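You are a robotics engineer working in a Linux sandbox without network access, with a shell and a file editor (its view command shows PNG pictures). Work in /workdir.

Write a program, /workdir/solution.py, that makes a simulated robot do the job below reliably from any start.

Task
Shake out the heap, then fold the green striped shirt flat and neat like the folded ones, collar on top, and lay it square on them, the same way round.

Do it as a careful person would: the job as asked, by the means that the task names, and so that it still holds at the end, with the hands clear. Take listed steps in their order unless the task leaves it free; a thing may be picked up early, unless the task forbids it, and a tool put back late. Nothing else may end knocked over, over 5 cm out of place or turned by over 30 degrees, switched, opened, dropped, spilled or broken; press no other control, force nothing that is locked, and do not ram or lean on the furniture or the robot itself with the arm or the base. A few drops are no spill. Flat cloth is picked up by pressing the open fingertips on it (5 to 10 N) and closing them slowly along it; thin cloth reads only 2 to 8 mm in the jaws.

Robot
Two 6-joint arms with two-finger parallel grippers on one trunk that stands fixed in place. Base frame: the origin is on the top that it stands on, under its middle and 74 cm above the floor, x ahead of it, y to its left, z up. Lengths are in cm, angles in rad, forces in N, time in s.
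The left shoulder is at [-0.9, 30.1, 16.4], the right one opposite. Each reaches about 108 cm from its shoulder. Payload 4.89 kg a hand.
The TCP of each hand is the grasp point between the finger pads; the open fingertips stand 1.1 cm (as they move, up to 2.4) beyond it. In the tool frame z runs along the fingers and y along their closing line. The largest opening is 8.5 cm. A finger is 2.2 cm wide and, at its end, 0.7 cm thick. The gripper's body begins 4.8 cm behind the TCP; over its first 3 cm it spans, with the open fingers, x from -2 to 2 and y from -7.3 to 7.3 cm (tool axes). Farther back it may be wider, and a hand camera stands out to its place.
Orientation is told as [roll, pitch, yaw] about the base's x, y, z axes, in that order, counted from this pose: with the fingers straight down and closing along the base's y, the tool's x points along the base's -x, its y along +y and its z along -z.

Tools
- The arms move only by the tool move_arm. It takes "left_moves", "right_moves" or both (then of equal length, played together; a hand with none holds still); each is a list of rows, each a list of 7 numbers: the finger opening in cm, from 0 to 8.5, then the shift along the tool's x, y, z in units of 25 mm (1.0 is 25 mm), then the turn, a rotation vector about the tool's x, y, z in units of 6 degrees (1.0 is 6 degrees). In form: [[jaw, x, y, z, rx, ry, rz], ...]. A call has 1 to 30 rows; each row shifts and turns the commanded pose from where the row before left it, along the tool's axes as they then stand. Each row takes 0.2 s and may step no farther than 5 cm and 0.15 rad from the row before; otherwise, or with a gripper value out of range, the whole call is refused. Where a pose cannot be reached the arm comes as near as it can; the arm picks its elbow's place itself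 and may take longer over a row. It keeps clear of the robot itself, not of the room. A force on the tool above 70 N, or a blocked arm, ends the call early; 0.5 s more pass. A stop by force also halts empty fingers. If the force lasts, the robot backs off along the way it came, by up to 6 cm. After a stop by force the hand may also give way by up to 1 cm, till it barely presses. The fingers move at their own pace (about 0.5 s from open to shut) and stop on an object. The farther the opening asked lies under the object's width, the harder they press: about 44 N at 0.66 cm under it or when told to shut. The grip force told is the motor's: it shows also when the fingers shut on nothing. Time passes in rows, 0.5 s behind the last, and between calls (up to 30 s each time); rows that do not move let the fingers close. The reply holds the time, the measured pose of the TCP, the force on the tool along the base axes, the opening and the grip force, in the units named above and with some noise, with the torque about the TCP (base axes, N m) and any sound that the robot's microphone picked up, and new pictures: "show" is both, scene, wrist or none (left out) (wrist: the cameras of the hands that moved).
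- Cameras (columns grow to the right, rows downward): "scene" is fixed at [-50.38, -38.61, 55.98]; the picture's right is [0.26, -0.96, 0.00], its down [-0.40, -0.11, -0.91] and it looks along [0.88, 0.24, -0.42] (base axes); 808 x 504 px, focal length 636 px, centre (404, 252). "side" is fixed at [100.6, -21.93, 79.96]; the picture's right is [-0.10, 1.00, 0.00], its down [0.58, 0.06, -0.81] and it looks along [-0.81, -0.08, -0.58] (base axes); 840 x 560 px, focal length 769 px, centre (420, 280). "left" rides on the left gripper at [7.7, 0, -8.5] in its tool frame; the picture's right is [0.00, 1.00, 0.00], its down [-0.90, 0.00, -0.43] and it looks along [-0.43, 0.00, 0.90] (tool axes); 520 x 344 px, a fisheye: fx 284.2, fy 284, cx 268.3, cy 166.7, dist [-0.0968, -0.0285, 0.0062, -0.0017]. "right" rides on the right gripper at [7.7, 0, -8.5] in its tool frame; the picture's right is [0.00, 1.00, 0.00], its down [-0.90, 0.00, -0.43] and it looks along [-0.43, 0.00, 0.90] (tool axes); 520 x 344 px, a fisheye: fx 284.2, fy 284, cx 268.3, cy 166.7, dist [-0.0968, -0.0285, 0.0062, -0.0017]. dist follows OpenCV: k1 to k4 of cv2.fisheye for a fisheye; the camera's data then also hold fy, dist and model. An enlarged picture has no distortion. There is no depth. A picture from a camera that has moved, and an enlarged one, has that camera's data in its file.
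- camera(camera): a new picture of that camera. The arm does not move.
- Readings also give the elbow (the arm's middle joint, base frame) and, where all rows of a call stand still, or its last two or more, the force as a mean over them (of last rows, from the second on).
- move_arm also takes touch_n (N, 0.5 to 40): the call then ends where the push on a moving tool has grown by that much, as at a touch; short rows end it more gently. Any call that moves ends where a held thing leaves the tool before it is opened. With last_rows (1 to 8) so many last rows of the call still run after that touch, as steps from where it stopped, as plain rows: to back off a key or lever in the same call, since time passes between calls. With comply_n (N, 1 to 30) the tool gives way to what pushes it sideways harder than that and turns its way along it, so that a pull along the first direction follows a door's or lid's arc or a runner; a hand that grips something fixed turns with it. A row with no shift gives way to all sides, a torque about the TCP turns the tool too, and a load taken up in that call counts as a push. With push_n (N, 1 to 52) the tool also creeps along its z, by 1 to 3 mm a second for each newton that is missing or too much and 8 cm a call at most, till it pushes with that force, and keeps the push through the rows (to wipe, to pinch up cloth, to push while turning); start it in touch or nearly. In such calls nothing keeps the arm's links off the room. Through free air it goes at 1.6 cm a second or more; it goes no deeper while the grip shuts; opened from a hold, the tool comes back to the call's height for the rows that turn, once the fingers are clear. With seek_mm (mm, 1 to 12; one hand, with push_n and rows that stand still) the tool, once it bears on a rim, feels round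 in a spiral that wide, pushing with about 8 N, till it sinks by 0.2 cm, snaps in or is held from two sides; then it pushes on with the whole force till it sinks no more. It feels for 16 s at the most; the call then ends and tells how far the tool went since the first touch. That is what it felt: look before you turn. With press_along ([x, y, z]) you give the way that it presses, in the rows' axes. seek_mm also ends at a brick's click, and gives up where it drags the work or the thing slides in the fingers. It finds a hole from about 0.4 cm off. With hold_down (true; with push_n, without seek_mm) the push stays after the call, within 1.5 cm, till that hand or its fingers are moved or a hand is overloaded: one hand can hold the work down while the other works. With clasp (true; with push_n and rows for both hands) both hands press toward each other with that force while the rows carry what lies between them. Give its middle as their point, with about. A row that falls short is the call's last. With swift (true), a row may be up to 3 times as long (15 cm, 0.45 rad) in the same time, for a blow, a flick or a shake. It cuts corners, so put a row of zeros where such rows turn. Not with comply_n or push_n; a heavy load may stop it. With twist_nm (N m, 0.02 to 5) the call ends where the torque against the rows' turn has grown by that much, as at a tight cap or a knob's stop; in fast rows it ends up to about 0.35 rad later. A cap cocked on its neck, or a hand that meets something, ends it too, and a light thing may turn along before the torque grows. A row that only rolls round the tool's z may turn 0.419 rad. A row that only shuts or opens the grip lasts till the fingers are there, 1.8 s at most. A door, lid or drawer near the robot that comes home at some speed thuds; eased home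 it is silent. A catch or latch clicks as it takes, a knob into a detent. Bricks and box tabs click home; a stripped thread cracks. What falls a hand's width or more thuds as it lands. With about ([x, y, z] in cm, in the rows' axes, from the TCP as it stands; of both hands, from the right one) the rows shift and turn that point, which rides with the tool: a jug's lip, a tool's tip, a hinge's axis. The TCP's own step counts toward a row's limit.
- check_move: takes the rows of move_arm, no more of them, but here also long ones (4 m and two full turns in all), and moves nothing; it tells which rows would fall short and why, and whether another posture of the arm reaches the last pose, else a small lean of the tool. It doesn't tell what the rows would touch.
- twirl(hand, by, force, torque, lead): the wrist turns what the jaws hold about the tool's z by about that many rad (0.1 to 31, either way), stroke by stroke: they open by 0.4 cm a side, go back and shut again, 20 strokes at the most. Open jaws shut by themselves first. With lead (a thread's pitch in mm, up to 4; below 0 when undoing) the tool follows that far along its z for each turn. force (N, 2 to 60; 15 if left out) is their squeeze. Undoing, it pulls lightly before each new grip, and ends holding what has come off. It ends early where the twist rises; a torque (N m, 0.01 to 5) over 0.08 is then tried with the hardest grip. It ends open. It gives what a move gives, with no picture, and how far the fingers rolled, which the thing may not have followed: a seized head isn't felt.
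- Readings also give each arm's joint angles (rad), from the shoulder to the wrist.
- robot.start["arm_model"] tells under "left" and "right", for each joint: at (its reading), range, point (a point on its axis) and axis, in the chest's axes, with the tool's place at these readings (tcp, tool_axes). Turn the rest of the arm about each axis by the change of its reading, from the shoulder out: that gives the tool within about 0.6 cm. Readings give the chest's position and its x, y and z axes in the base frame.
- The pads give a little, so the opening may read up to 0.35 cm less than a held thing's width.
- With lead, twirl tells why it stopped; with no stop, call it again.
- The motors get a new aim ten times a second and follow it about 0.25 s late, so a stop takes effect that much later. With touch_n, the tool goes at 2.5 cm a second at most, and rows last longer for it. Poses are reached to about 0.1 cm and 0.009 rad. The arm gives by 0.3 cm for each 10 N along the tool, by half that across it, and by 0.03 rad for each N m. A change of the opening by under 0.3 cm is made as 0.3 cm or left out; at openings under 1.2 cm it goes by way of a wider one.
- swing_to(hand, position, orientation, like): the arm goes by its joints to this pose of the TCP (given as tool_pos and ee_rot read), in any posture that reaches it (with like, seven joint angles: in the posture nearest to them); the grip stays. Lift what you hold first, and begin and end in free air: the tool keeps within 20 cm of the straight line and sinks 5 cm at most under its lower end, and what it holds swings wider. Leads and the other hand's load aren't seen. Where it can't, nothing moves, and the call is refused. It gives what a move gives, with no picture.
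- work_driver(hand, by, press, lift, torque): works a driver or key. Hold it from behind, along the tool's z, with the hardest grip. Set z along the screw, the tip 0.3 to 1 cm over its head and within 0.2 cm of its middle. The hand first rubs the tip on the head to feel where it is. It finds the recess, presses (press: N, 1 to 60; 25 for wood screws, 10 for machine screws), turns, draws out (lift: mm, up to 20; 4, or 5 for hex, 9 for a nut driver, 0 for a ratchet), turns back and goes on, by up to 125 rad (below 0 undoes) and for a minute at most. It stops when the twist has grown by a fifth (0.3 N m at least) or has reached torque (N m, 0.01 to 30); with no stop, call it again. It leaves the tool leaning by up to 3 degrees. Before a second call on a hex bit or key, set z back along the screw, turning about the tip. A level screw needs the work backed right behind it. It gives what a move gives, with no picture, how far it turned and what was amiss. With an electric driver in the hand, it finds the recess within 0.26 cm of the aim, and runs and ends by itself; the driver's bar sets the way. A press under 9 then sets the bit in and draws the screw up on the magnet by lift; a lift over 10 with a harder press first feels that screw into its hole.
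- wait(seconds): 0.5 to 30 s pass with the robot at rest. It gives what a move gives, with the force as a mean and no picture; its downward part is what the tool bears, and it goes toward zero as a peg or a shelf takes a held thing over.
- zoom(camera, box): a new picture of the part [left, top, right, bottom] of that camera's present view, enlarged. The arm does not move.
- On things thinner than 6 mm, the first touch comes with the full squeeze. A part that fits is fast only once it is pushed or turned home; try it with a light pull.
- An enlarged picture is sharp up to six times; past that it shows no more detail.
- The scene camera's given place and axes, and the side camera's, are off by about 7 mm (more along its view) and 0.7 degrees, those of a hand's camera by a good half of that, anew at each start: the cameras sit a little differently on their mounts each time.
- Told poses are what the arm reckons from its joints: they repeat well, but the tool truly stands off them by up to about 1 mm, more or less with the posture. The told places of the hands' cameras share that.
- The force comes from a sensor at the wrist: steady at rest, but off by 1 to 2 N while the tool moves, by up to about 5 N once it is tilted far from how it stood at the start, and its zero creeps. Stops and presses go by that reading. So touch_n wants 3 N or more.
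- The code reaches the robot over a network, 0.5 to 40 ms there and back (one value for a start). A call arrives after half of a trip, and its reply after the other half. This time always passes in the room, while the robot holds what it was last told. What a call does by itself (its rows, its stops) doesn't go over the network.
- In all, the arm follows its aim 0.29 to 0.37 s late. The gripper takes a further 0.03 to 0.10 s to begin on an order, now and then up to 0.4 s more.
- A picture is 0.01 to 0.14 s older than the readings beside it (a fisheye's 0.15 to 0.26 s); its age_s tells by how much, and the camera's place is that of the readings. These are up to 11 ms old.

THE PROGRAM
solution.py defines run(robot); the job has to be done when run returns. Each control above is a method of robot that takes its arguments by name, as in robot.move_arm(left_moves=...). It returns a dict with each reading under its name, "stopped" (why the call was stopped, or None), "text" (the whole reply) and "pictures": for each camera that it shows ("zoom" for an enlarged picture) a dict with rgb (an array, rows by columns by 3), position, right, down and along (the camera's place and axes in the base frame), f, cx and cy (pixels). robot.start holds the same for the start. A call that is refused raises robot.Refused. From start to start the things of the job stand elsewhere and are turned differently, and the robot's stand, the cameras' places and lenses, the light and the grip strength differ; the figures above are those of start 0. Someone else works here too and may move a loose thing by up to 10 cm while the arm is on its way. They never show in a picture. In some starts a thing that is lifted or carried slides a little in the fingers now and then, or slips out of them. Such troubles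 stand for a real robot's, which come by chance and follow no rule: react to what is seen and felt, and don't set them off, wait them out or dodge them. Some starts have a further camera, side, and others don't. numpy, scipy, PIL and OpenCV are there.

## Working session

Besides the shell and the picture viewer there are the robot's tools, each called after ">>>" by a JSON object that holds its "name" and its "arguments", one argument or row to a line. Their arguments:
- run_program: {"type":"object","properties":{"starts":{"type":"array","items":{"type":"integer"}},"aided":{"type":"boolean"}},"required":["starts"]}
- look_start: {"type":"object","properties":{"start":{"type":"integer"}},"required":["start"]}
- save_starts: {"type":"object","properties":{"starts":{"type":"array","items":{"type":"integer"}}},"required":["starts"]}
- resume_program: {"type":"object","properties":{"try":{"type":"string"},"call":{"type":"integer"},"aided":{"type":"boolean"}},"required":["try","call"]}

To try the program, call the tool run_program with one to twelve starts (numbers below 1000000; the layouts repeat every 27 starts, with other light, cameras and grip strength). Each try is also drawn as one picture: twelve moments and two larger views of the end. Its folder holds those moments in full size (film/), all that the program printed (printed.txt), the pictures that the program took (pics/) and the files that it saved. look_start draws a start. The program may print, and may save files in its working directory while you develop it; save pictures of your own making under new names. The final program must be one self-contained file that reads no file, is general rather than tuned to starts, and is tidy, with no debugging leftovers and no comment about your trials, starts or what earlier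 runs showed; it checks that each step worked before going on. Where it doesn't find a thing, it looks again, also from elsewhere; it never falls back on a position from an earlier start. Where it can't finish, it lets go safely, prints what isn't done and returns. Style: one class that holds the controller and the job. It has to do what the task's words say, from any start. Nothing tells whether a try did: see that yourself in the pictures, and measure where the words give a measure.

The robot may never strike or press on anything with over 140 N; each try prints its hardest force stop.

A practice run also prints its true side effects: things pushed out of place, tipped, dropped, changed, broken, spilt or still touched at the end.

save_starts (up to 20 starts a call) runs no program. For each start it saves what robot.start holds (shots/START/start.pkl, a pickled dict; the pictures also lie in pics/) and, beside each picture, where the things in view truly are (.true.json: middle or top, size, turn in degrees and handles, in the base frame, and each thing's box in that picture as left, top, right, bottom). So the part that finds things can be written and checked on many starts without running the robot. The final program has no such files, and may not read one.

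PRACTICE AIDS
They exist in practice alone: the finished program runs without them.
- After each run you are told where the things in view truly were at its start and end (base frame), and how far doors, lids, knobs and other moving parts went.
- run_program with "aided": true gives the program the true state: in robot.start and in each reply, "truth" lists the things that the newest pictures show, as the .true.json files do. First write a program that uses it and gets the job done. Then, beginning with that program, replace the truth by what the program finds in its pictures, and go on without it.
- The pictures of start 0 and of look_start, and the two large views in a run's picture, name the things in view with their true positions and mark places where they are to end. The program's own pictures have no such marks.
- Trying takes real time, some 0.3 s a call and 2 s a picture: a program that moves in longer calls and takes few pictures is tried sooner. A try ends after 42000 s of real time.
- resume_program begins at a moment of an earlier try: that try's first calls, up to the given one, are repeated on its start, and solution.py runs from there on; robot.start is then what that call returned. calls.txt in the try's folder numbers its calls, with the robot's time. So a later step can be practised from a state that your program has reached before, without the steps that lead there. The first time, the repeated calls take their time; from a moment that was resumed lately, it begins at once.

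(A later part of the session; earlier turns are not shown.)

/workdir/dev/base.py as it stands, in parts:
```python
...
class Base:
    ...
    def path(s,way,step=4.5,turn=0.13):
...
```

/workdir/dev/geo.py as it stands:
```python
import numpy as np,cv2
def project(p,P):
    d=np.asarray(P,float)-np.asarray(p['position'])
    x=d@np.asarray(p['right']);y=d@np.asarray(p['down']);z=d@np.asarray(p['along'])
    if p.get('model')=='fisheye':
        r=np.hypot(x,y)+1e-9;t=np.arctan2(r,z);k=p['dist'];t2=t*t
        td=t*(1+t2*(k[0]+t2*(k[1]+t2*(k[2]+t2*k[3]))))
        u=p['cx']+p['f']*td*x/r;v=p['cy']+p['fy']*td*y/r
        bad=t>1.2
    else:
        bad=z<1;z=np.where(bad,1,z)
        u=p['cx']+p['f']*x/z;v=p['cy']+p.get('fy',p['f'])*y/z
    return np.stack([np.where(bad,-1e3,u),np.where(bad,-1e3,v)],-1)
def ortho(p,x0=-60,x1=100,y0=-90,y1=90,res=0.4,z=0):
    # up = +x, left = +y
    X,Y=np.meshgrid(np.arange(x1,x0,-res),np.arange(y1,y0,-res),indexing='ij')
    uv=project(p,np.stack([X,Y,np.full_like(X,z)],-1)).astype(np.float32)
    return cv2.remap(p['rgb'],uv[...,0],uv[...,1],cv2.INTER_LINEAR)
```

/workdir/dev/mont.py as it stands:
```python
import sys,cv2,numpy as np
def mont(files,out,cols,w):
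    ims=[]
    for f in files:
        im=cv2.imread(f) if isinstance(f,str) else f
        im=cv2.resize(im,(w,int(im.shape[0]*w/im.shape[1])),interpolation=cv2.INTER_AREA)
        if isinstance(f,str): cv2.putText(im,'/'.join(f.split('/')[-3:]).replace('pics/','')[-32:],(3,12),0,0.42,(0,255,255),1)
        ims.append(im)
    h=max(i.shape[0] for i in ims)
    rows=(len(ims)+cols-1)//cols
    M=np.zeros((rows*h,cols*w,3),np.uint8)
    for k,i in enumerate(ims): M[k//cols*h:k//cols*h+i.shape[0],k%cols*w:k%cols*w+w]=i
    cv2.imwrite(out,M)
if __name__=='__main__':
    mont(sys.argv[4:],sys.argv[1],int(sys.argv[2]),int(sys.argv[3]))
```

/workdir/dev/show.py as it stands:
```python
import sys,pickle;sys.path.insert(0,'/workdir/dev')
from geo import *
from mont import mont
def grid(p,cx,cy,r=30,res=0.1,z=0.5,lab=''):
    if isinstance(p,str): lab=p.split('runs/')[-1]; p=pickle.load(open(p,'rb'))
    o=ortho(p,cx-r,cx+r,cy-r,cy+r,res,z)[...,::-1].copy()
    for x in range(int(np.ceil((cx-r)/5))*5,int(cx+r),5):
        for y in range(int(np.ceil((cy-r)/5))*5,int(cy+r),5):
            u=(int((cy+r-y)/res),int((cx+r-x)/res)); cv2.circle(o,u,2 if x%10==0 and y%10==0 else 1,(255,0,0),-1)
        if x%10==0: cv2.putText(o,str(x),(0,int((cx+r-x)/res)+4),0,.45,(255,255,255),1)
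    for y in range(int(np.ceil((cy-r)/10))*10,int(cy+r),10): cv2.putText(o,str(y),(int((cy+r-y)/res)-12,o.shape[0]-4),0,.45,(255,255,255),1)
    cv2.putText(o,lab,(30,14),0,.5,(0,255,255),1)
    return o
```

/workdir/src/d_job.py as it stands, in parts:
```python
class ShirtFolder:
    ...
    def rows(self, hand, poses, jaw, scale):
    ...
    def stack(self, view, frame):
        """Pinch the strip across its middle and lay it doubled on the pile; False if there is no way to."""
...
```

```bash
cd /workdir; cat > dev/stages.py <<'E'
import sys,glob,os; sys.path.insert(0,'/workdir/dev')
from show import *
# usage: run starts(comma) out [res] [max]
run=sys.argv[1]; rows=[]; res=float(sys.argv[4]) if len(sys.argv)>4 else .2; mx=int(sys.argv[5]) if len(sys.argv)>5 else 7
for n in sys.argv[2].split(','):
    ims=[]
    for f in sorted(glob.glob(f'/workdir/runs/{run}_start{n}/[0-9][0-9]_*.pkl')):
        if 'pile' in f or 'survey' in f: continue
        p=pickle.load(open(f,'rb')); c=p['spot']; end='stack' in f; k=.62 if end else 1
        im=grid(p,c[0],c[1],30*k,res*k,7 if end else .5,lab=n+' '+os.path.basename(f)[:-4])
        if end:
            pc,a=p['pile']; b=np.array([-a[1],a[0]]); P=np.array([pc+a*u*11.45+b*v*9.45 for u,v in((1,1),(1,-1),(-1,-1),(-1,1))])
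            cv2.polylines(im,[np.stack([(c[1]+30*k-P[:,1])/res/k,(c[0]+30*k-P[:,0])/res/k],1).astype(np.int32)],True,(0,0,255),1)
        ims.append(im)
    k=int(60/res)-1; rows.append(np.hstack([i[:k,:k] for i in ims[:mx]]))
w=max(r.shape[1] for r in rows)
cv2.imwrite(sys.argv[3],np.vstack([np.pad(r,((0,0),(0,w-r.shape[1]),(0,0))) for r in rows]),[1,88])
E
python dev/stages.py 012 1,16,18 dev/m1.jpg .17; python dev/stages.py 012 12,19,2 dev/m2.jpg .24 8
for n in 1 16 18; do echo == $n; cut -d'|' -f1 runs/012_start$n/log.txt | grep -vE "^\[(look|free|push|laid)" | sed 's/[lr]:\[[^]]*\]//g' | cut -c1-130; done
```

```text
== 1
[shake cost 0.8 left sw0 [0 0]/[0 0] right sw0 [0 0]/[0 0]] t=6 r=31 
[shut True] t=17 r=190  w=0.4 g=48 F=[ 1 -1  7]  w=0.33 g=48 F=[1 1 6] 
[stretch] t=23 r=379  w=0.4 g=48 F=[1 0 0]  w=0.33 g=48 F=[-1  1 -1] 
[hang] t=24 r=439  w=0.4 g=48 F=[0 0 0]  w=0.33 g=47 F=[0 1 0] 
[seen strip 0.58 hem 1.00 area 958 over 9.2 13.0 u [ 0.6 30.2]] t=34 r=614 
[spread cost 0.8 right sw0 [0 0]/[-15   0] left sw0 [0 0]/[-15   0]] t=34 r=618 
[shut True] t=47 r=767  w=0.43 g=13 F=[-2  1  6]  w=0.23 g=48 F=[2 1 5] 
[hang] t=52 r=927  w=0.43 g=13 F=[ 1 -1  0]  w=0.23 g=48 F=[-2  3 -2] 
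[seen strip 0.85 hem 1.00 area 1380 over 10.6 8.7 u [-0.1 42.6]] t=62 r=1107 
[tuck cost 0.7 left sw0 [0 0]/[ 0 45] right sw0 [15  0]/[ 0 45]] t=62 r=1108 
[shut True] t=71 r=1179  w=0.36 g=17 F=[ 0 -2  4]  w=0.36 g=18 F=[1 0 3] 
[seen strip 0.85 hem 0.85 area 1060 over -0.4 9.1 u [-0.2 42.2]] t=82 r=1305 
[tuck cost 1.0 left sw0 [0 0]/[  0 -30] right sw0 [0 0]/[  0 -30]] t=82 r=1305 
[shut True] t=95 r=1430  w=0.36 g=10 F=[-3  0  7]  w=0.49 g=7 F=[-2  1  9] 
[seen strip 0.76 hem 0.79 area 759 over -0.3 -0.6 u [-0.6 42.2]] t=107 r=1593 
[pile [15.1 20.7] -138.3] t=113 r=1613 
[stack cost 3.3 right sw0 [15  0]/[ 30 -13] left sw0 [0 0]/[ 30 -26]] t=113 r=1613 
[shut True] t=124 r=1726  w=0.63 g=23 F=[ 2 -2  9]  w=0.63 g=10 F=[-1  3 10] 
[hang] t=128 r=1858  w=0.53 g=48 F=[0 0 1]  w=0.56 g=6 F=[ 1  2 -1] 
== 16
[shake cost 0.9 left sw0 [0 0]/[15  0] right sw0 [0 0]/[0 0]] t=6 r=30 
[shut True] t=18 r=218  w=0.4 g=12 F=[ 2 -1  6]  w=0.48 g=38 F=[2 0 5] 
[stretch] t=25 r=440  w=0.35 g=10 F=[ 0 -1  0]  w=0.45 g=38 F=[0 0 0] 
[hang] t=27 r=509  w=0.35 g=11 F=[ 0  0 -1]  w=0.45 g=38 F=[ 0  0 -1] 
[seen strip 0.62 hem 1.00 area 955 over 8.6 13.4 u [ 0.7 30.2]] t=38 r=687 
[spread cost 1.9 right sw0 [0 0]/[-15   0] left sw0 [0 0]/[-15   0]] t=38 r=690 
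[shut True] t=52 r=874  w=0.4 g=12 F=[0 1 5]  w=0.4 g=6 F=[ 0 -2  5] 
[hang] t=58 r=1030  w=0.4 g=11 F=[ 1 -2 -1]  w=0.35 g=6 F=[0 0 1] 
[seen strip 0.83 hem 1.00 area 1311 over 6.6 9.9 u [ 0.8 42.4]] t=68 r=1187 
[tuck cost 0.5 left sw0 [0 0]/[ 0 30] right sw0 [0 0]/[ 0 45]] t=68 r=1187 
[shut True] t=77 r=1268  w=0.4 g=8 F=[ 0 -1  6]  w=0.35 g=14 F=[ 0 -1  3] 
[seen strip 0.80 hem 0.84 area 1015 over -1.1 10.0 u [ 0.4 42.4]] t=88 r=1414 
[tuck cost 0.7 left sw0 [0 0]/[  0 -45] right sw0 [15  0]/[  0 -45]] t=88 r=1414 
[shut True] t=102 r=1585  w=0.4 g=12 F=[-2  2  7]  w=0.32 g=12 F=[0 0 4] 
[seen strip 0.73 hem 0.84 area 627 over -1.3 -1.7 u [-0.1 42.2]] t=112 r=1752 
[pile [22.3  9.5] -134.7] t=116 r=1762 
[stack cost 1.7 right sw0 [15  0]/[ 15 -29] left sw0 [0 0]/[  0 -30]] t=116 r=1762 
[shut True] t=126 r=1873  w=0.77 g=9 F=[-2  2 18]  w=0.4 g=38 F=[ 0 -4 12] 
[hang] t=130 r=1962  w=0.35 g=38 F=[0 0 0]  w=0.4 g=38 F=[ 1  0 -1] 
== 18
[pile [-10.5  25.6] -114.0] t=8 r=31 
[shake cost 3.4 left sw-45 [11 11]/[0 0] right sw0 [0 0]/[  0 -15]] t=10 r=48 
[shut True] t=28 r=229  w=0.36 g=29 F=[ 1 -2  9]  w=0.33 g=39 F=[-2  1  7] 
[stretch] t=36 r=503  w=0.36 g=29 F=[0 0 0]  w=0.24 g=39 F=[0 0 0] 
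[hang] t=38 r=554  w=0.36 g=28 F=[0 0 0]  w=0.24 g=39 F=[ 0  0 -1] 
[seen strip 0.56 hem 1.00 area 960 over 9.2 14.0 u [ 0.7 29.8]] t=49 r=718 
[spread cost 1.8 right sw0 [0 0]/[-15   0] left sw0 [0 0]/[0 0]] t=49 r=725 
[shut True] t=68 r=895  w=0.27 g=5 F=[0 3 5]  w=0.36 g=14 F=[-1 -1  4] 
[hang] t=76 r=1112  w=0.27 g=5 F=[2 2 0]  w=0.33 g=14 F=[-2 -2  0] 
[seen strip 0.85 hem 0.95 area 1290 over 7.3 8.1 u [ 0.3 42.3]] t=86 r=1233 
[tuck cost 0.2 left sw0 [0 0]/[ 0 30] right sw0 [0 0]/[ 0 30]] t=86 r=1233 
[shut True] t=95 r=1330  w=0.57 g=4 F=[2 0 5]  w=0.39 g=13 F=[ 2 -1  6] 
[seen strip 0.83 hem 0.88 area 1068 over 0.4 8.7 u [-0.1 42.3]] t=106 r=1479 
[tuck cost 1.5 left sw0 [0 0]/[  0 -30] right sw0 [15  0]/[0 0]] t=106 r=1479 
[shut True] t=118 r=1591  w=0.36 g=7 F=[-2  1  6]  w=0.36 g=8 F=[-1  0  4] 
[seen strip 0.81 hem 0.81 area 768 over 0.4 -0.9 u [-0.4 42.4]] t=128 r=1744 
[pile [-10.5  25.4] -114.4] t=133 r=1759 
[stack cost 7.3 right sw0 [15  0]/[ 0 30] left sw0 [0 0]/[-30   0]] t=133 r=1760 
[shut True] t=144 r=1889  w=0.39 g=39 F=[2 2 9]  w=0.51 g=39 F=[-2 -1 12] 
[hang] t=150 r=2328  w=0.33 g=38 F=[1 0 0]  w=0.45 g=39 F=[1 0 0] 
```

View /workdir/dev/m1.jpg

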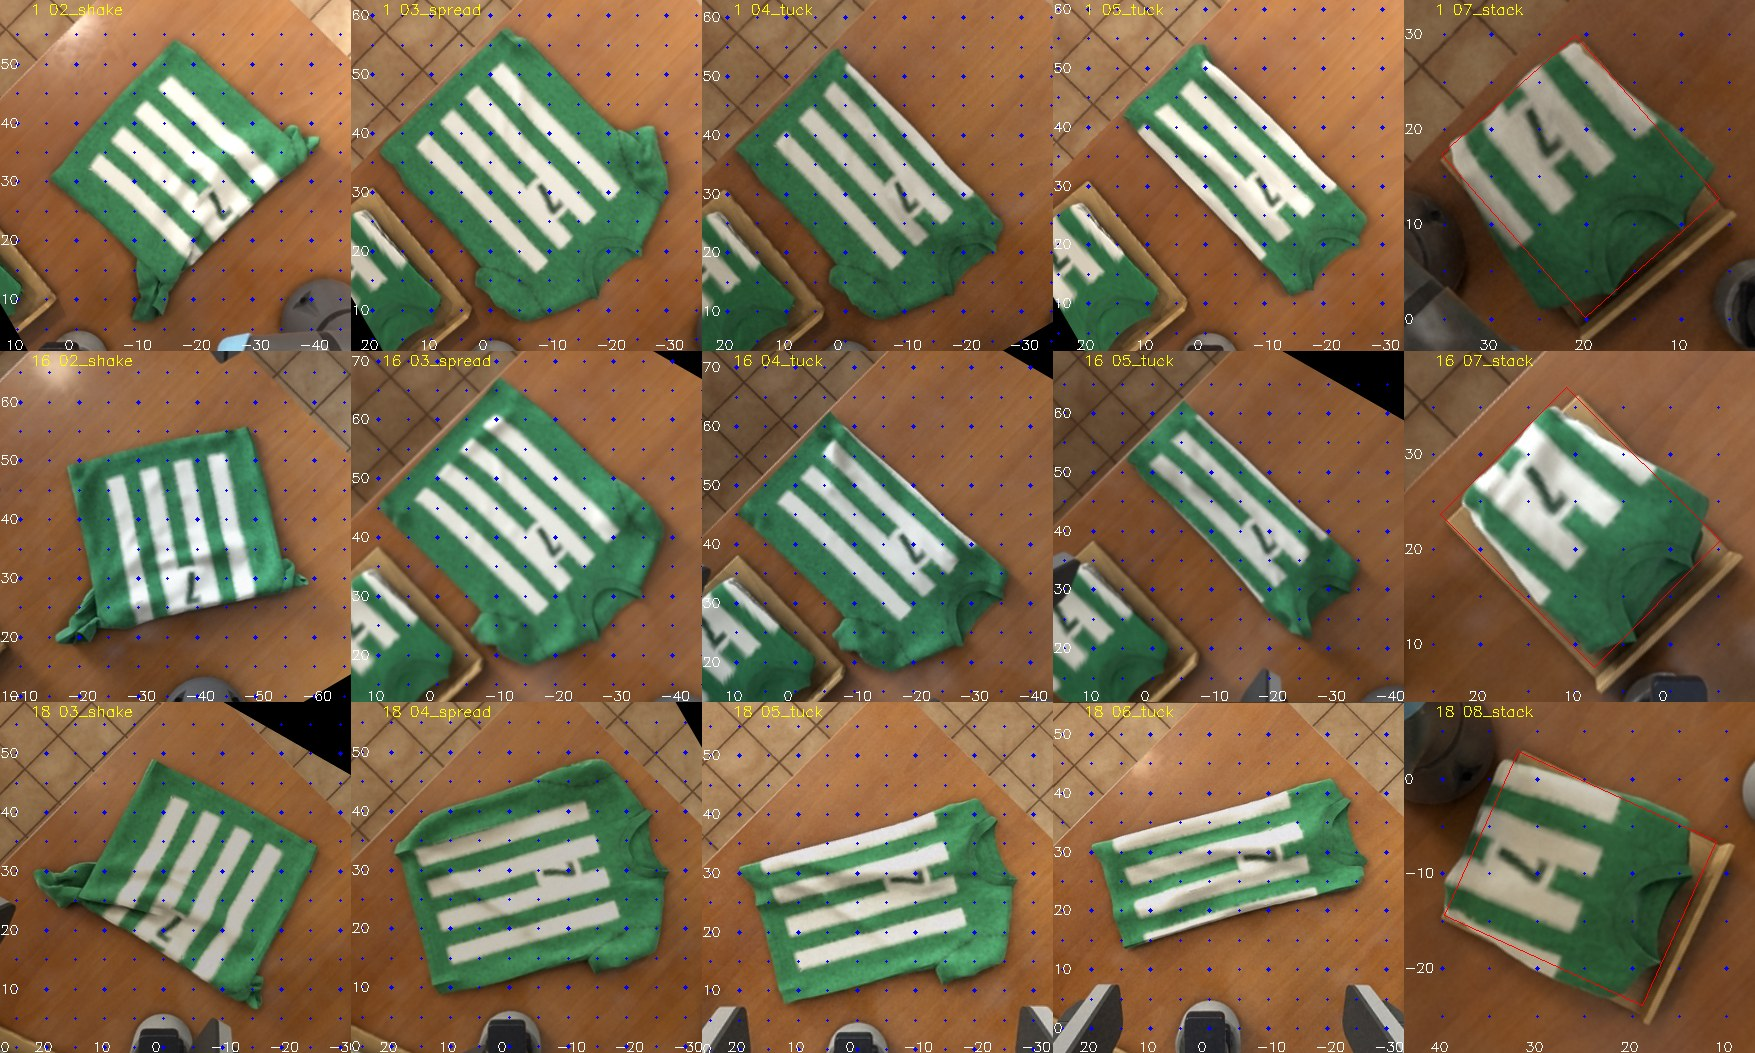

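View /workdir/dev/m2.jpg

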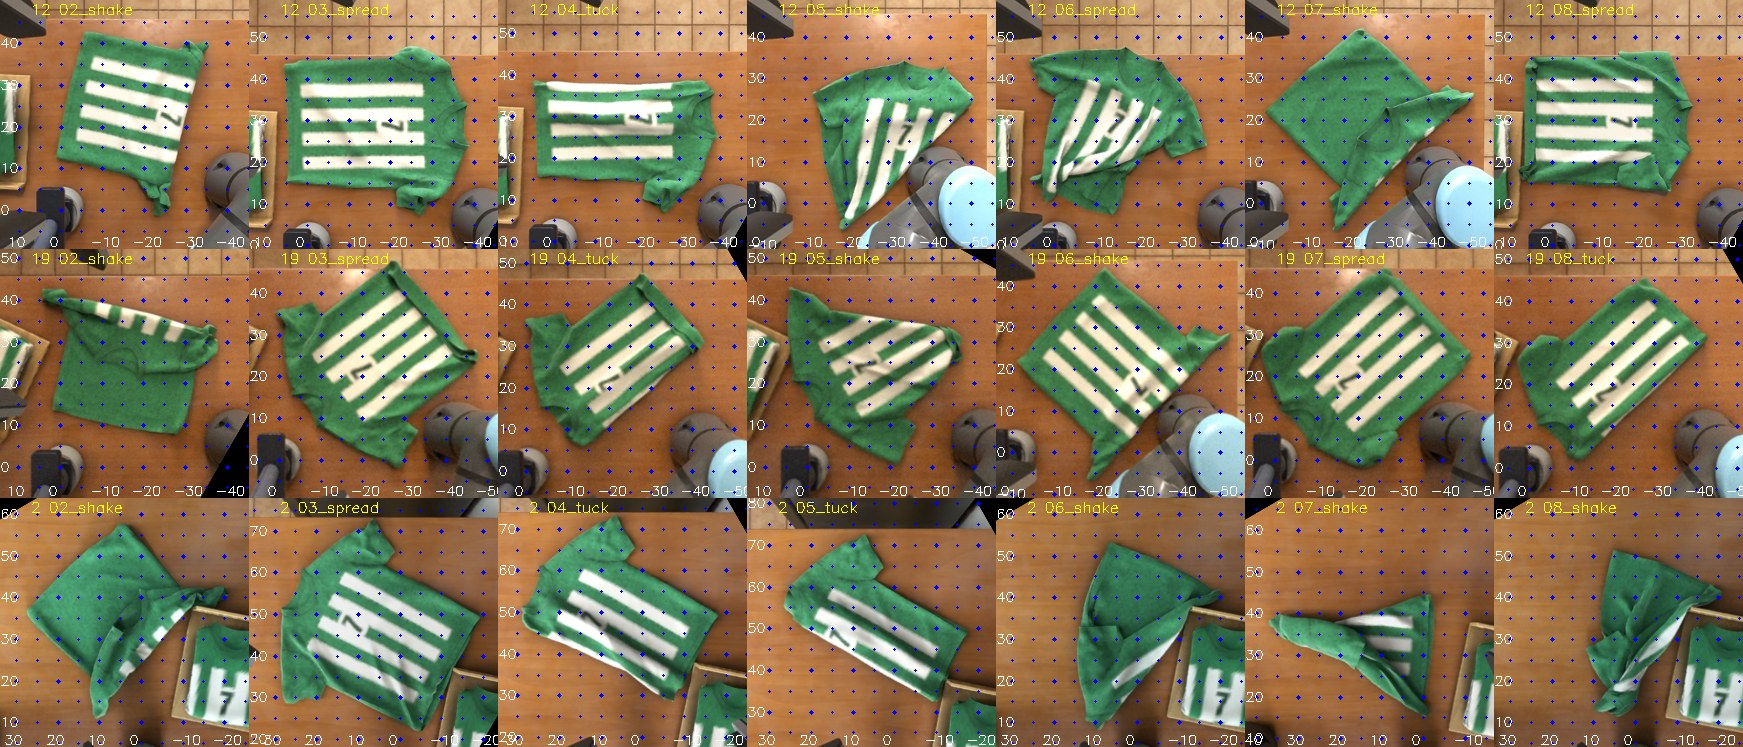

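```bash
cd /workdir; cat > dev/ends.py <<'E'
import sys,glob,json,pickle,os; sys.path.insert(0,'/workdir/dev')
from geo import *
# run starts out: side-camera crops of the last hang and the end, and the last wrist view
rows=[]
def crop(f,P,r):
    p=json.load(open(f[:-3]+'json')); p=p.get('camera',p); im=cv2.imread(f); u,v=project(p,P); k=p['f']*r/np.linalg.norm(np.array(p['position'])-P)
    M=np.array([[190/k,0,190-u*190/k],[0,190/k,190-v*190/k]]); return cv2.warpAffine(im,M,(380,380),flags=cv2.INTER_CUBIC)
for n in sys.argv[2].split(','):
    d=f'/workdir/runs/{sys.argv[1]}_start{n}'; z=sorted(glob.glob(d+'/[0-9][0-9]_stack.pkl'))
    if not z: continue
    p=pickle.load(open(z[0],'rb')); c,a=p['pile']; fs=sorted(glob.glob(d+'/pics/*_side.png'))[1:] or sorted(glob.glob(d+'/pics/*_scene.png'))[1:]
    b=np.array([-a[1],a[0]]); g=np.arange(17,-17,-34/380); XY=c+g[:,None,None]*a+g[None,:,None]*b
    uv=project(p,np.concatenate([XY,np.full((380,380,1),7.)],-1)).astype(np.float32); top=cv2.remap(p['rgb'],uv[...,0],uv[...,1],cv2.INTER_CUBIC)[...,::-1].copy()
    for m,col in((0,(0,0,255)),(2.5,(255,0,0))): cv2.rectangle(top,(int((17-9.45-m)*380/34),int((17-11.45-m)*380/34)),(int((17+9.45+m)*380/34),int((17+11.45+m)*380/34)),col,1)
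    cv2.putText(top,n,(4,16),0,.6,(0,255,255),1)
    rows.append(np.vstack([crop(fs[-2],np.r_[c+14*a,22],20),crop(fs[-1],np.r_[c,5],17),top]))
cv2.imwrite(sys.argv[3],np.hstack(rows),[1,88])
E
python dev/ends.py 012 1,16,18 dev/m1.jpg; for n in 1 16 18; do tail -4 runs/012_start$n/log.txt | cut -c1-250 | grep -E "laid|look"; done
for n in 12 19 2; do echo == $n; cut -d'|' -f1 runs/012_start$n/log.txt | grep -E "cost|seen|SHORT|False" | sed 's/[lr]:\[[^]]*\]//g' | cut -c1-130 | head -9; done; grep -h SHORT runs/012_*/log.txt | cut -c1-200
```

```text
[laid] t=132 r=2135 l:[19.6 32.7  8.7] w=0.43 g=48 F=[ 0 -2  1] r:[28.6 21.5  8.8] w=0.56 g=6 F=[-1  2 -2] | own [[13.6, 9.6, 5.5], [2.0, 26.4, 1.7], [5.9, 21.5, 5.7], [13.2, 19.2, 6.4]] neck [6.7, 14.1, 5.1] open 0.31 top 8.7
[look stack] t=137 r=2211 | own [[13.5, 9.6, 5.5], [2.0, 26.3, 1.7], [5.9, 21.5, 5.7], [13.1, 19.2, 6.4]] neck [6.7, 14.1, 5.1] open 0.32 top 8.2
[laid] t=134 r=2083 l:[25.2 22.7  8.9] w=0.35 g=38 F=[-1  0  1] r:[35.9 12.1  8.8] w=0.35 g=38 F=[ 1 -2  1] | own [[20.0, 0.7, 6.0], [16.4, 7.5, 5.9], [17.3, 6.1, 6.0], [19.8, 3.1, 5.5]] neck [14.8, 1.9, 5.1] open 0.28 top 9.1
[look stack] t=140 r=2139 | own [[20.0, 0.6, 5.9], [16.3, 7.5, 5.9], [17.3, 6.0, 6.0], [19.8, 3.0, 5.4]] neck [14.8, 1.8, 5.1] open 0.28 top 8.9
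[laid] t=154 r=2532 l:[-13.8  38.    8.8] w=0.33 g=39 F=[0 0 1] r:[-0.3 30.7  8.9] w=0.39 g=39 F=[-1 -1  0] | own [[-7.2, 19.1, 6.0], [-19.0, 26.0, 6.3], [-13.1, 21.3, 5.0], [-9.2, 22.6, 6.4]] neck [-14.0, 15.4, 5.1] open 0.3 top 9.1
[look stack] t=161 r=2651 | own [[-7.4, 18.9, 6.0], [-19.0, 25.8, 6.2], [-13.1, 21.3, 5.0], [-9.2, 22.5, 6.4]] neck [-14.0, 15.4, 5.1] open 0.31 top 8.9
== 12
[shake cost 2.7 right sw0 [0 0]/[15 14] left sw0 [-15   0]/[  0 -15]] t=7 r=29 
[seen strip 0.57 hem 1.00 area 935 over 9.5 12.3 u [ 0.5 29.4]] t=43 r=775 
[spread cost 2.7 right sw0 [0 0]/[-30   0] left sw0 [-15   0]/[-15   0]] t=43 r=780 
[seen strip 0.84 hem 0.98 area 1318 over 9.1 10.4 u [ 0.6 42.6]] t=78 r=1245 
[tuck cost 0.5 left sw0 [0 0]/[ 0 30] right sw0 [0 0]/[ 0 30]] t=78 r=1245 
[seen strip 0.70 hem 0.88 area 1013 over -0.7 11.7 u [ 0.8 42.9]] t=98 r=1477 
[shake cost 10.9 left sw0 [0 0]/[-15  43] right sw0 [45  0]/[-30 -13]] t=98 r=1481 
[seen strip 0.55 hem 0.95 area 844 over 7.2 9.2 u [ 2.  42.9]] t=138 r=2046 
[spread cost 3.4 left sw0 [0 0]/[-15   0] right sw0 [-15   0]/[-30   0]] t=138 r=2050 
== 19
[shake cost 6.5 left sw0 [0 0]/[ 0 15] right sw-45 [21 21]/[11 11]] t=7 r=62 
[seen strip 0.27 hem 1.00 area 920 over 10.0 13.2 u [25.7 53.7]] t=38 r=638 
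[spread cost 13.9 left sw30 [13 -7]/[13 -7] right sw-30 [-38 -21]/[20 -5]] t=38 r=647 
[seen strip 0.74 hem 1.00 area 1300 over 13.3 12.2 u [ 1.6 40.5]] t=75 r=1155 
[tuck cost 3.3 left sw0 [0 0]/[ 0 15] right sw0 [-15   0]/[-30  38]] t=75 r=1156 
[SHORT None ] t=93 r=1393  w=2.49 g=0 F=[0 0 1]  w=2.49 g=0 F=[2 1 1] 
[seen strip 0.65 hem 0.90 area 933 over -1.0 13.0 u [ 1.8 41.1]] t=101 r=1431 
[shake cost 4.2 left sw0 [0 0]/[ 0 15] right sw0 [30  0]/[ 0 15]] t=101 r=1435 
[seen strip 0.64 hem 0.87 area 996 over 13.6 13.5 u [ 3.3 41.4]] t=131 r=1885 
== 2
[shake cost 4.0 left sw0 [-30   0]/[0 0] right sw0 [-15   0]/[0 0]] t=6 r=31 
[seen strip 0.25 hem 1.00 area 928 over 1.5 19.5 u [ 4.1 48.9]] t=42 r=710 
[spread cost 1.0 right sw0 [0 0]/[ 0 30] left sw0 [0 0]/[ 0 15]] t=42 r=713 
[seen strip 0.86 hem 1.00 area 1429 over 13.4 13.1 u [-1.2 41.2]] t=71 r=1178 
[tuck cost 0.7 right sw0 [0 0]/[ 0 45] left sw0 [0 0]/[ 0 30]] t=71 r=1178 
[seen strip 0.75 hem 0.95 area 1057 over 4.9 8.2 u [-0.3 41.7]] t=94 r=1422 
[tuck cost 0.6 right sw0 [0 0]/[ 0 45] left sw0 [0 0]/[ 0 45]] t=94 r=1423 
[seen strip 0.69 hem 0.78 area 822 over -1.4 8.5 u [-0.6 42. ]] t=112 r=1735 
[shake cost 0.6 left sw0 [0 0]/[0 0] right sw0 [0 0]/[0 0]] t=112 r=1737 
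[SHORT None ] t=93 r=1393 l:[ 29.5 -42.    4.8] w=2.49 g=0 F=[0 0 1] r:[  3.6 -14.9   4.9] w=2.49 g=0 F=[2 1 1] | own [[27.8, -39.7, 0.5], [43.8, -26.1, 0.7], [35.2, -0.5, 0.8], [11.1, -15.0, 0.4]] ne
[SHORT None ] t=219 r=2993 l:[ 29.  -40.6   6.1] w=2.53 g=0 F=[-1  1  0] r:[  4.  -14.7   6.6] w=2.49 g=0 F=[1 1 1] | own [[35.2, -37.3, 0.2], [44.5, -27.4, 0.3], [27.7, -1.6, 0.1], [7.9, -13.8, 0.2]]
```

View /workdir/dev/m1.jpg

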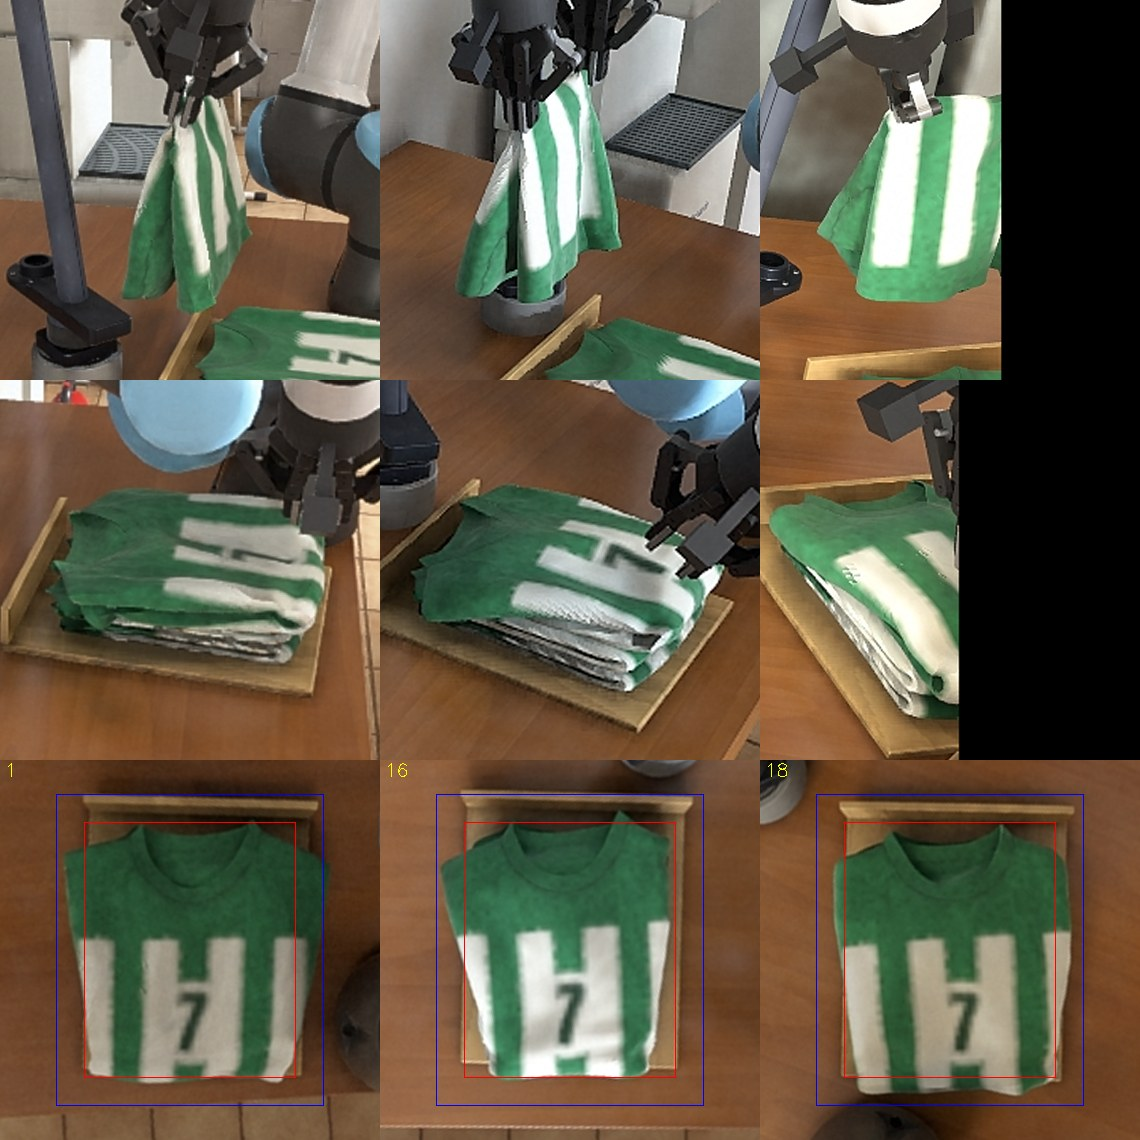

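View /workdir/runs/012_start18/film.png

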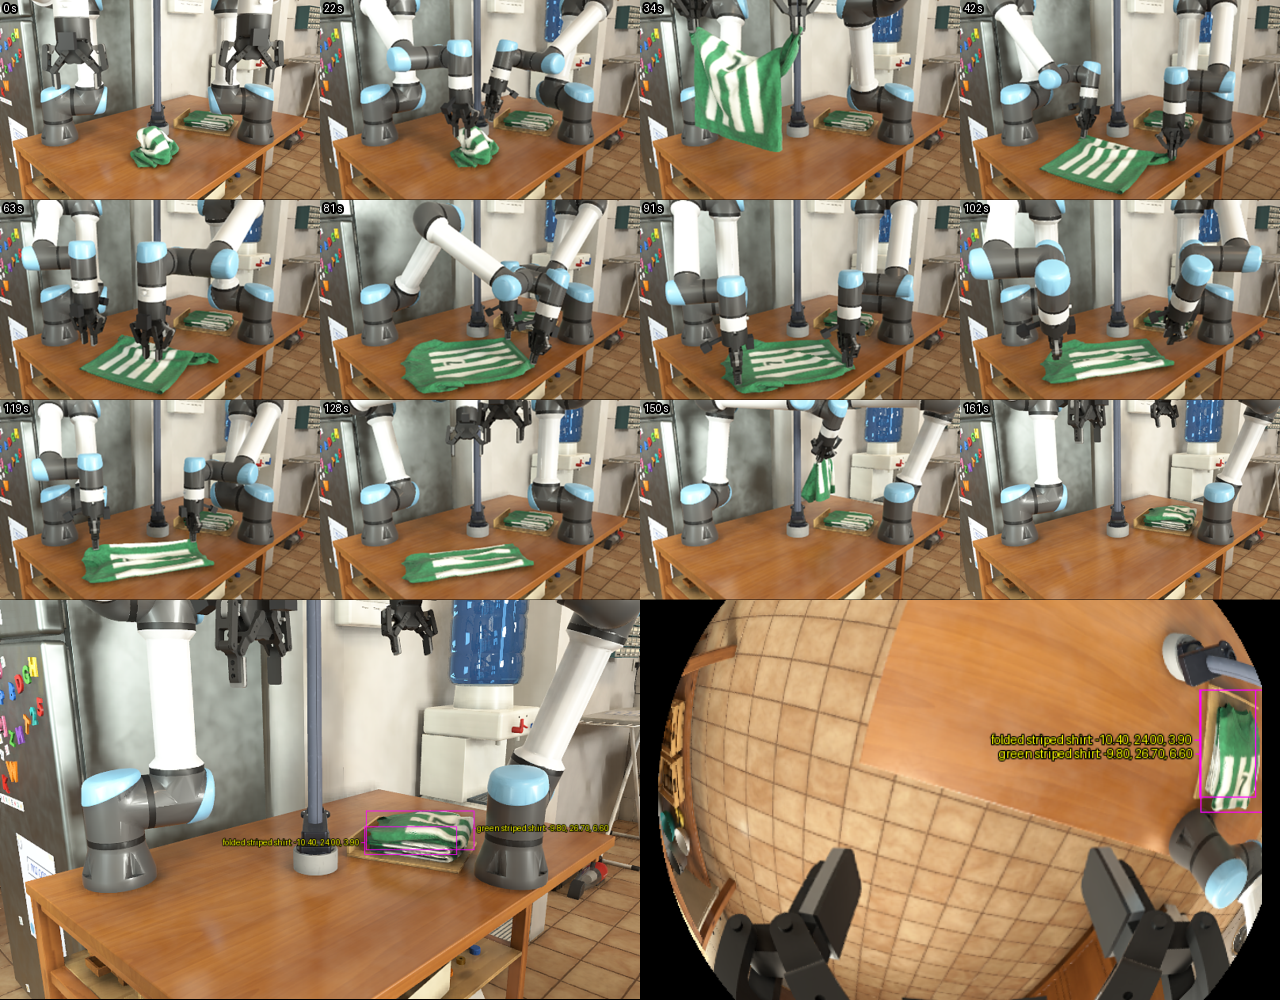

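```bash
cd /workdir; cat > /tmp/t8.py <<'E'
import sys,pickle,glob; sys.path.insert(0,'/workdir/dev')
from show import *
ims=[]
for f in ('2/03_spread','2/04_tuck','12/03_spread','12/04_tuck'):
    p=pickle.load(open(f'/workdir/runs/012_start{f}.pkl','rb')); ims.append(grid(p,*p['spot'],28,.125,.5,lab=f)[:447,:447])
cv2.imwrite('/workdir/dev/m1.jpg',np.hstack(ims))
E
python /tmp/t8.py; grep -A7 -m1 "tuck cost" runs/012_start2/log.txt | cut -c1-230; grep -E "push|cost" runs/012_start1/log.txt | cut -d'|' -f1 | cut -c1-140
```

```text
[tuck cost 0.7 right sw0 [0 0]/[ 0 45] left sw0 [0 0]/[ 0 30]] t=71 r=1178 | own [[22.9, -4.0, 1.5], [49.6, -18.2, 1.3], [72.2, 7.6, 0.6], [30.0, 28.5, 0.2]] neck [55.7, 26.1, 0.2] open 0.97 top 2.0
[push] t=80 r=1230 l:[45.4 25.9  2.5] w=3.04 g=0 F=[0 0 3] r:[29.5 -4.7  2.6] w=3.04 g=0 F=[ 0 -1  2] | own [[22.9, -3.9, 1.5], [49.6, -18.2, 1.3], [72.2, 7.6, 0.6], [30.0, 28.5, 0.2]] neck [55.7, 26.1, 0.2] open 0.97 top 2.0
[push] t=82 r=1253 l:[45.5 25.9  2.5] w=3.04 g=1 F=[-2  0  6] r:[29.5 -4.7  2.5] w=3.04 g=0 F=[-1 -1  6] | own [[22.9, -3.9, 1.5], [49.6, -18.2, 1.3], [72.2, 7.6, 0.6], [30.0, 28.5, 0.3]] neck [55.7, 26.1, 0.2] open 0.97 top 2.0
[shut True] t=83 r=1282 l:[46.5 25.3  2.6] w=0.36 g=13 F=[-2  0  6] r:[30.5 -5.3  2.6] w=0.28 g=14 F=[-2  1  5] | own [[25.1, -6.0, 1.2], [48.9, -18.0, 1.2], [71.8, 7.5, 0.7], [32.2, 28.5, 0.3]] neck [55.2, 26.2, 0.2] open 0.91 to
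[laid] t=88 r=1391 l:[44.6 26.2  3.7] w=0.36 g=12 F=[ 0 -2  0] r:[28.2 -4.1  3.2] w=0.24 g=14 F=[1 0 0] | own [[31.1, -7.1, 0.2], [48.9, -17.3, 1.2], [71.9, 7.6, 0.7], [46.0, 23.8, 0.1]] neck [55.0, 26.8, 0.4] open 0.73 top 3.1
[free] t=90 r=1413 | own [[31.2, -7.0, 0.2], [48.9, -17.3, 1.2], [71.9, 7.7, 0.7], [46.0, 23.8, 0.1]] neck [55.1, 26.8, 0.2] open 0.73 top 3.1
[look tuck] t=94 r=1422 | own [[31.2, -7.0, 0.2], [48.9, -17.3, 1.2], [71.9, 7.7, 0.7], [46.0, 23.8, 0.1]] neck [55.1, 26.8, 0.2] open 0.73 top 3.1
[seen strip 0.75 hem 0.95 area 1057 over 4.9 8.2 u [-0.3 41.7]] t=94 r=1422 | own [[31.2, -7.0, 0.2], [48.9, -17.3, 1.2], [71.9, 7.7, 0.7], [46.0, 23.8, 0.1]] neck [55.1, 26.8, 0.2] open 0.73 top 3.1
[shake cost 0.8 left sw0 [0 0]/[0 0] right sw0 [0 0]/[0 0]] t=6 r=31 
[push] t=14 r=104 l:[ 28.1 -13.    2.5] w=3.53 g=0 F=[0 0 5] r:[ 48.3 -16.8   2.7] w=3.53 g=0 F=[0 0 3] 
[push] t=15 r=140 l:[ 28.1 -13.    2.5] w=3.53 g=1 F=[0 0 5] r:[ 48.3 -16.8   2.7] w=3.56 g=0 F=[0 0 5] 
[spread cost 0.8 right sw0 [0 0]/[-15   0] left sw0 [0 0]/[-15   0]] t=34 r=618 
[push] t=44 r=690 l:[32.8  1.3  2.6] w=3.04 g=0 F=[0 0 3] r:[ 52.3 -16.4   2.6] w=3.0 g=1 F=[0 0 5] 
[push] t=45 r=721 l:[32.8  1.3  2.6] w=3.04 g=0 F=[-1  1  6] r:[ 52.3 -16.4   2.6] w=3.0 g=0 F=[-1  0  6] 
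[tuck cost 0.7 left sw0 [0 0]/[ 0 45] right sw0 [15  0]/[ 0 45]] t=62 r=1108 
[push] t=70 r=1148 l:[51.9 -0.1  2.6] w=3.04 g=0 F=[-1  0  4] r:[ 27.1 -23.4   2.7] w=3.04 g=0 F=[1 2 4] 
[tuck cost 1.0 left sw0 [0 0]/[  0 -30] right sw0 [0 0]/[  0 -30]] t=82 r=1305 
[push] t=91 r=1352 l:[40.7 12.   2.6] w=3.04 g=0 F=[0 0 2] r:[ 15.5 -11.4   2.6] w=3.0 g=0 F=[-1  1  2] 
[push] t=93 r=1382 l:[40.7 12.   2.6] w=3.07 g=1 F=[0 0 5] r:[ 15.5 -11.3   2.6] w=3.04 g=0 F=[-2  0  7] 
[stack cost 3.3 right sw0 [15  0]/[ 30 -13] left sw0 [0 0]/[ 30 -26]] t=113 r=1613 
[push] t=122 r=1680 l:[28.4 -1.   2.6] w=4.03 g=1 F=[-1  0  7] r:[ 38.7 -11.5   2.7] w=4.03 g=1 F=[ 0 -1  6] 
```

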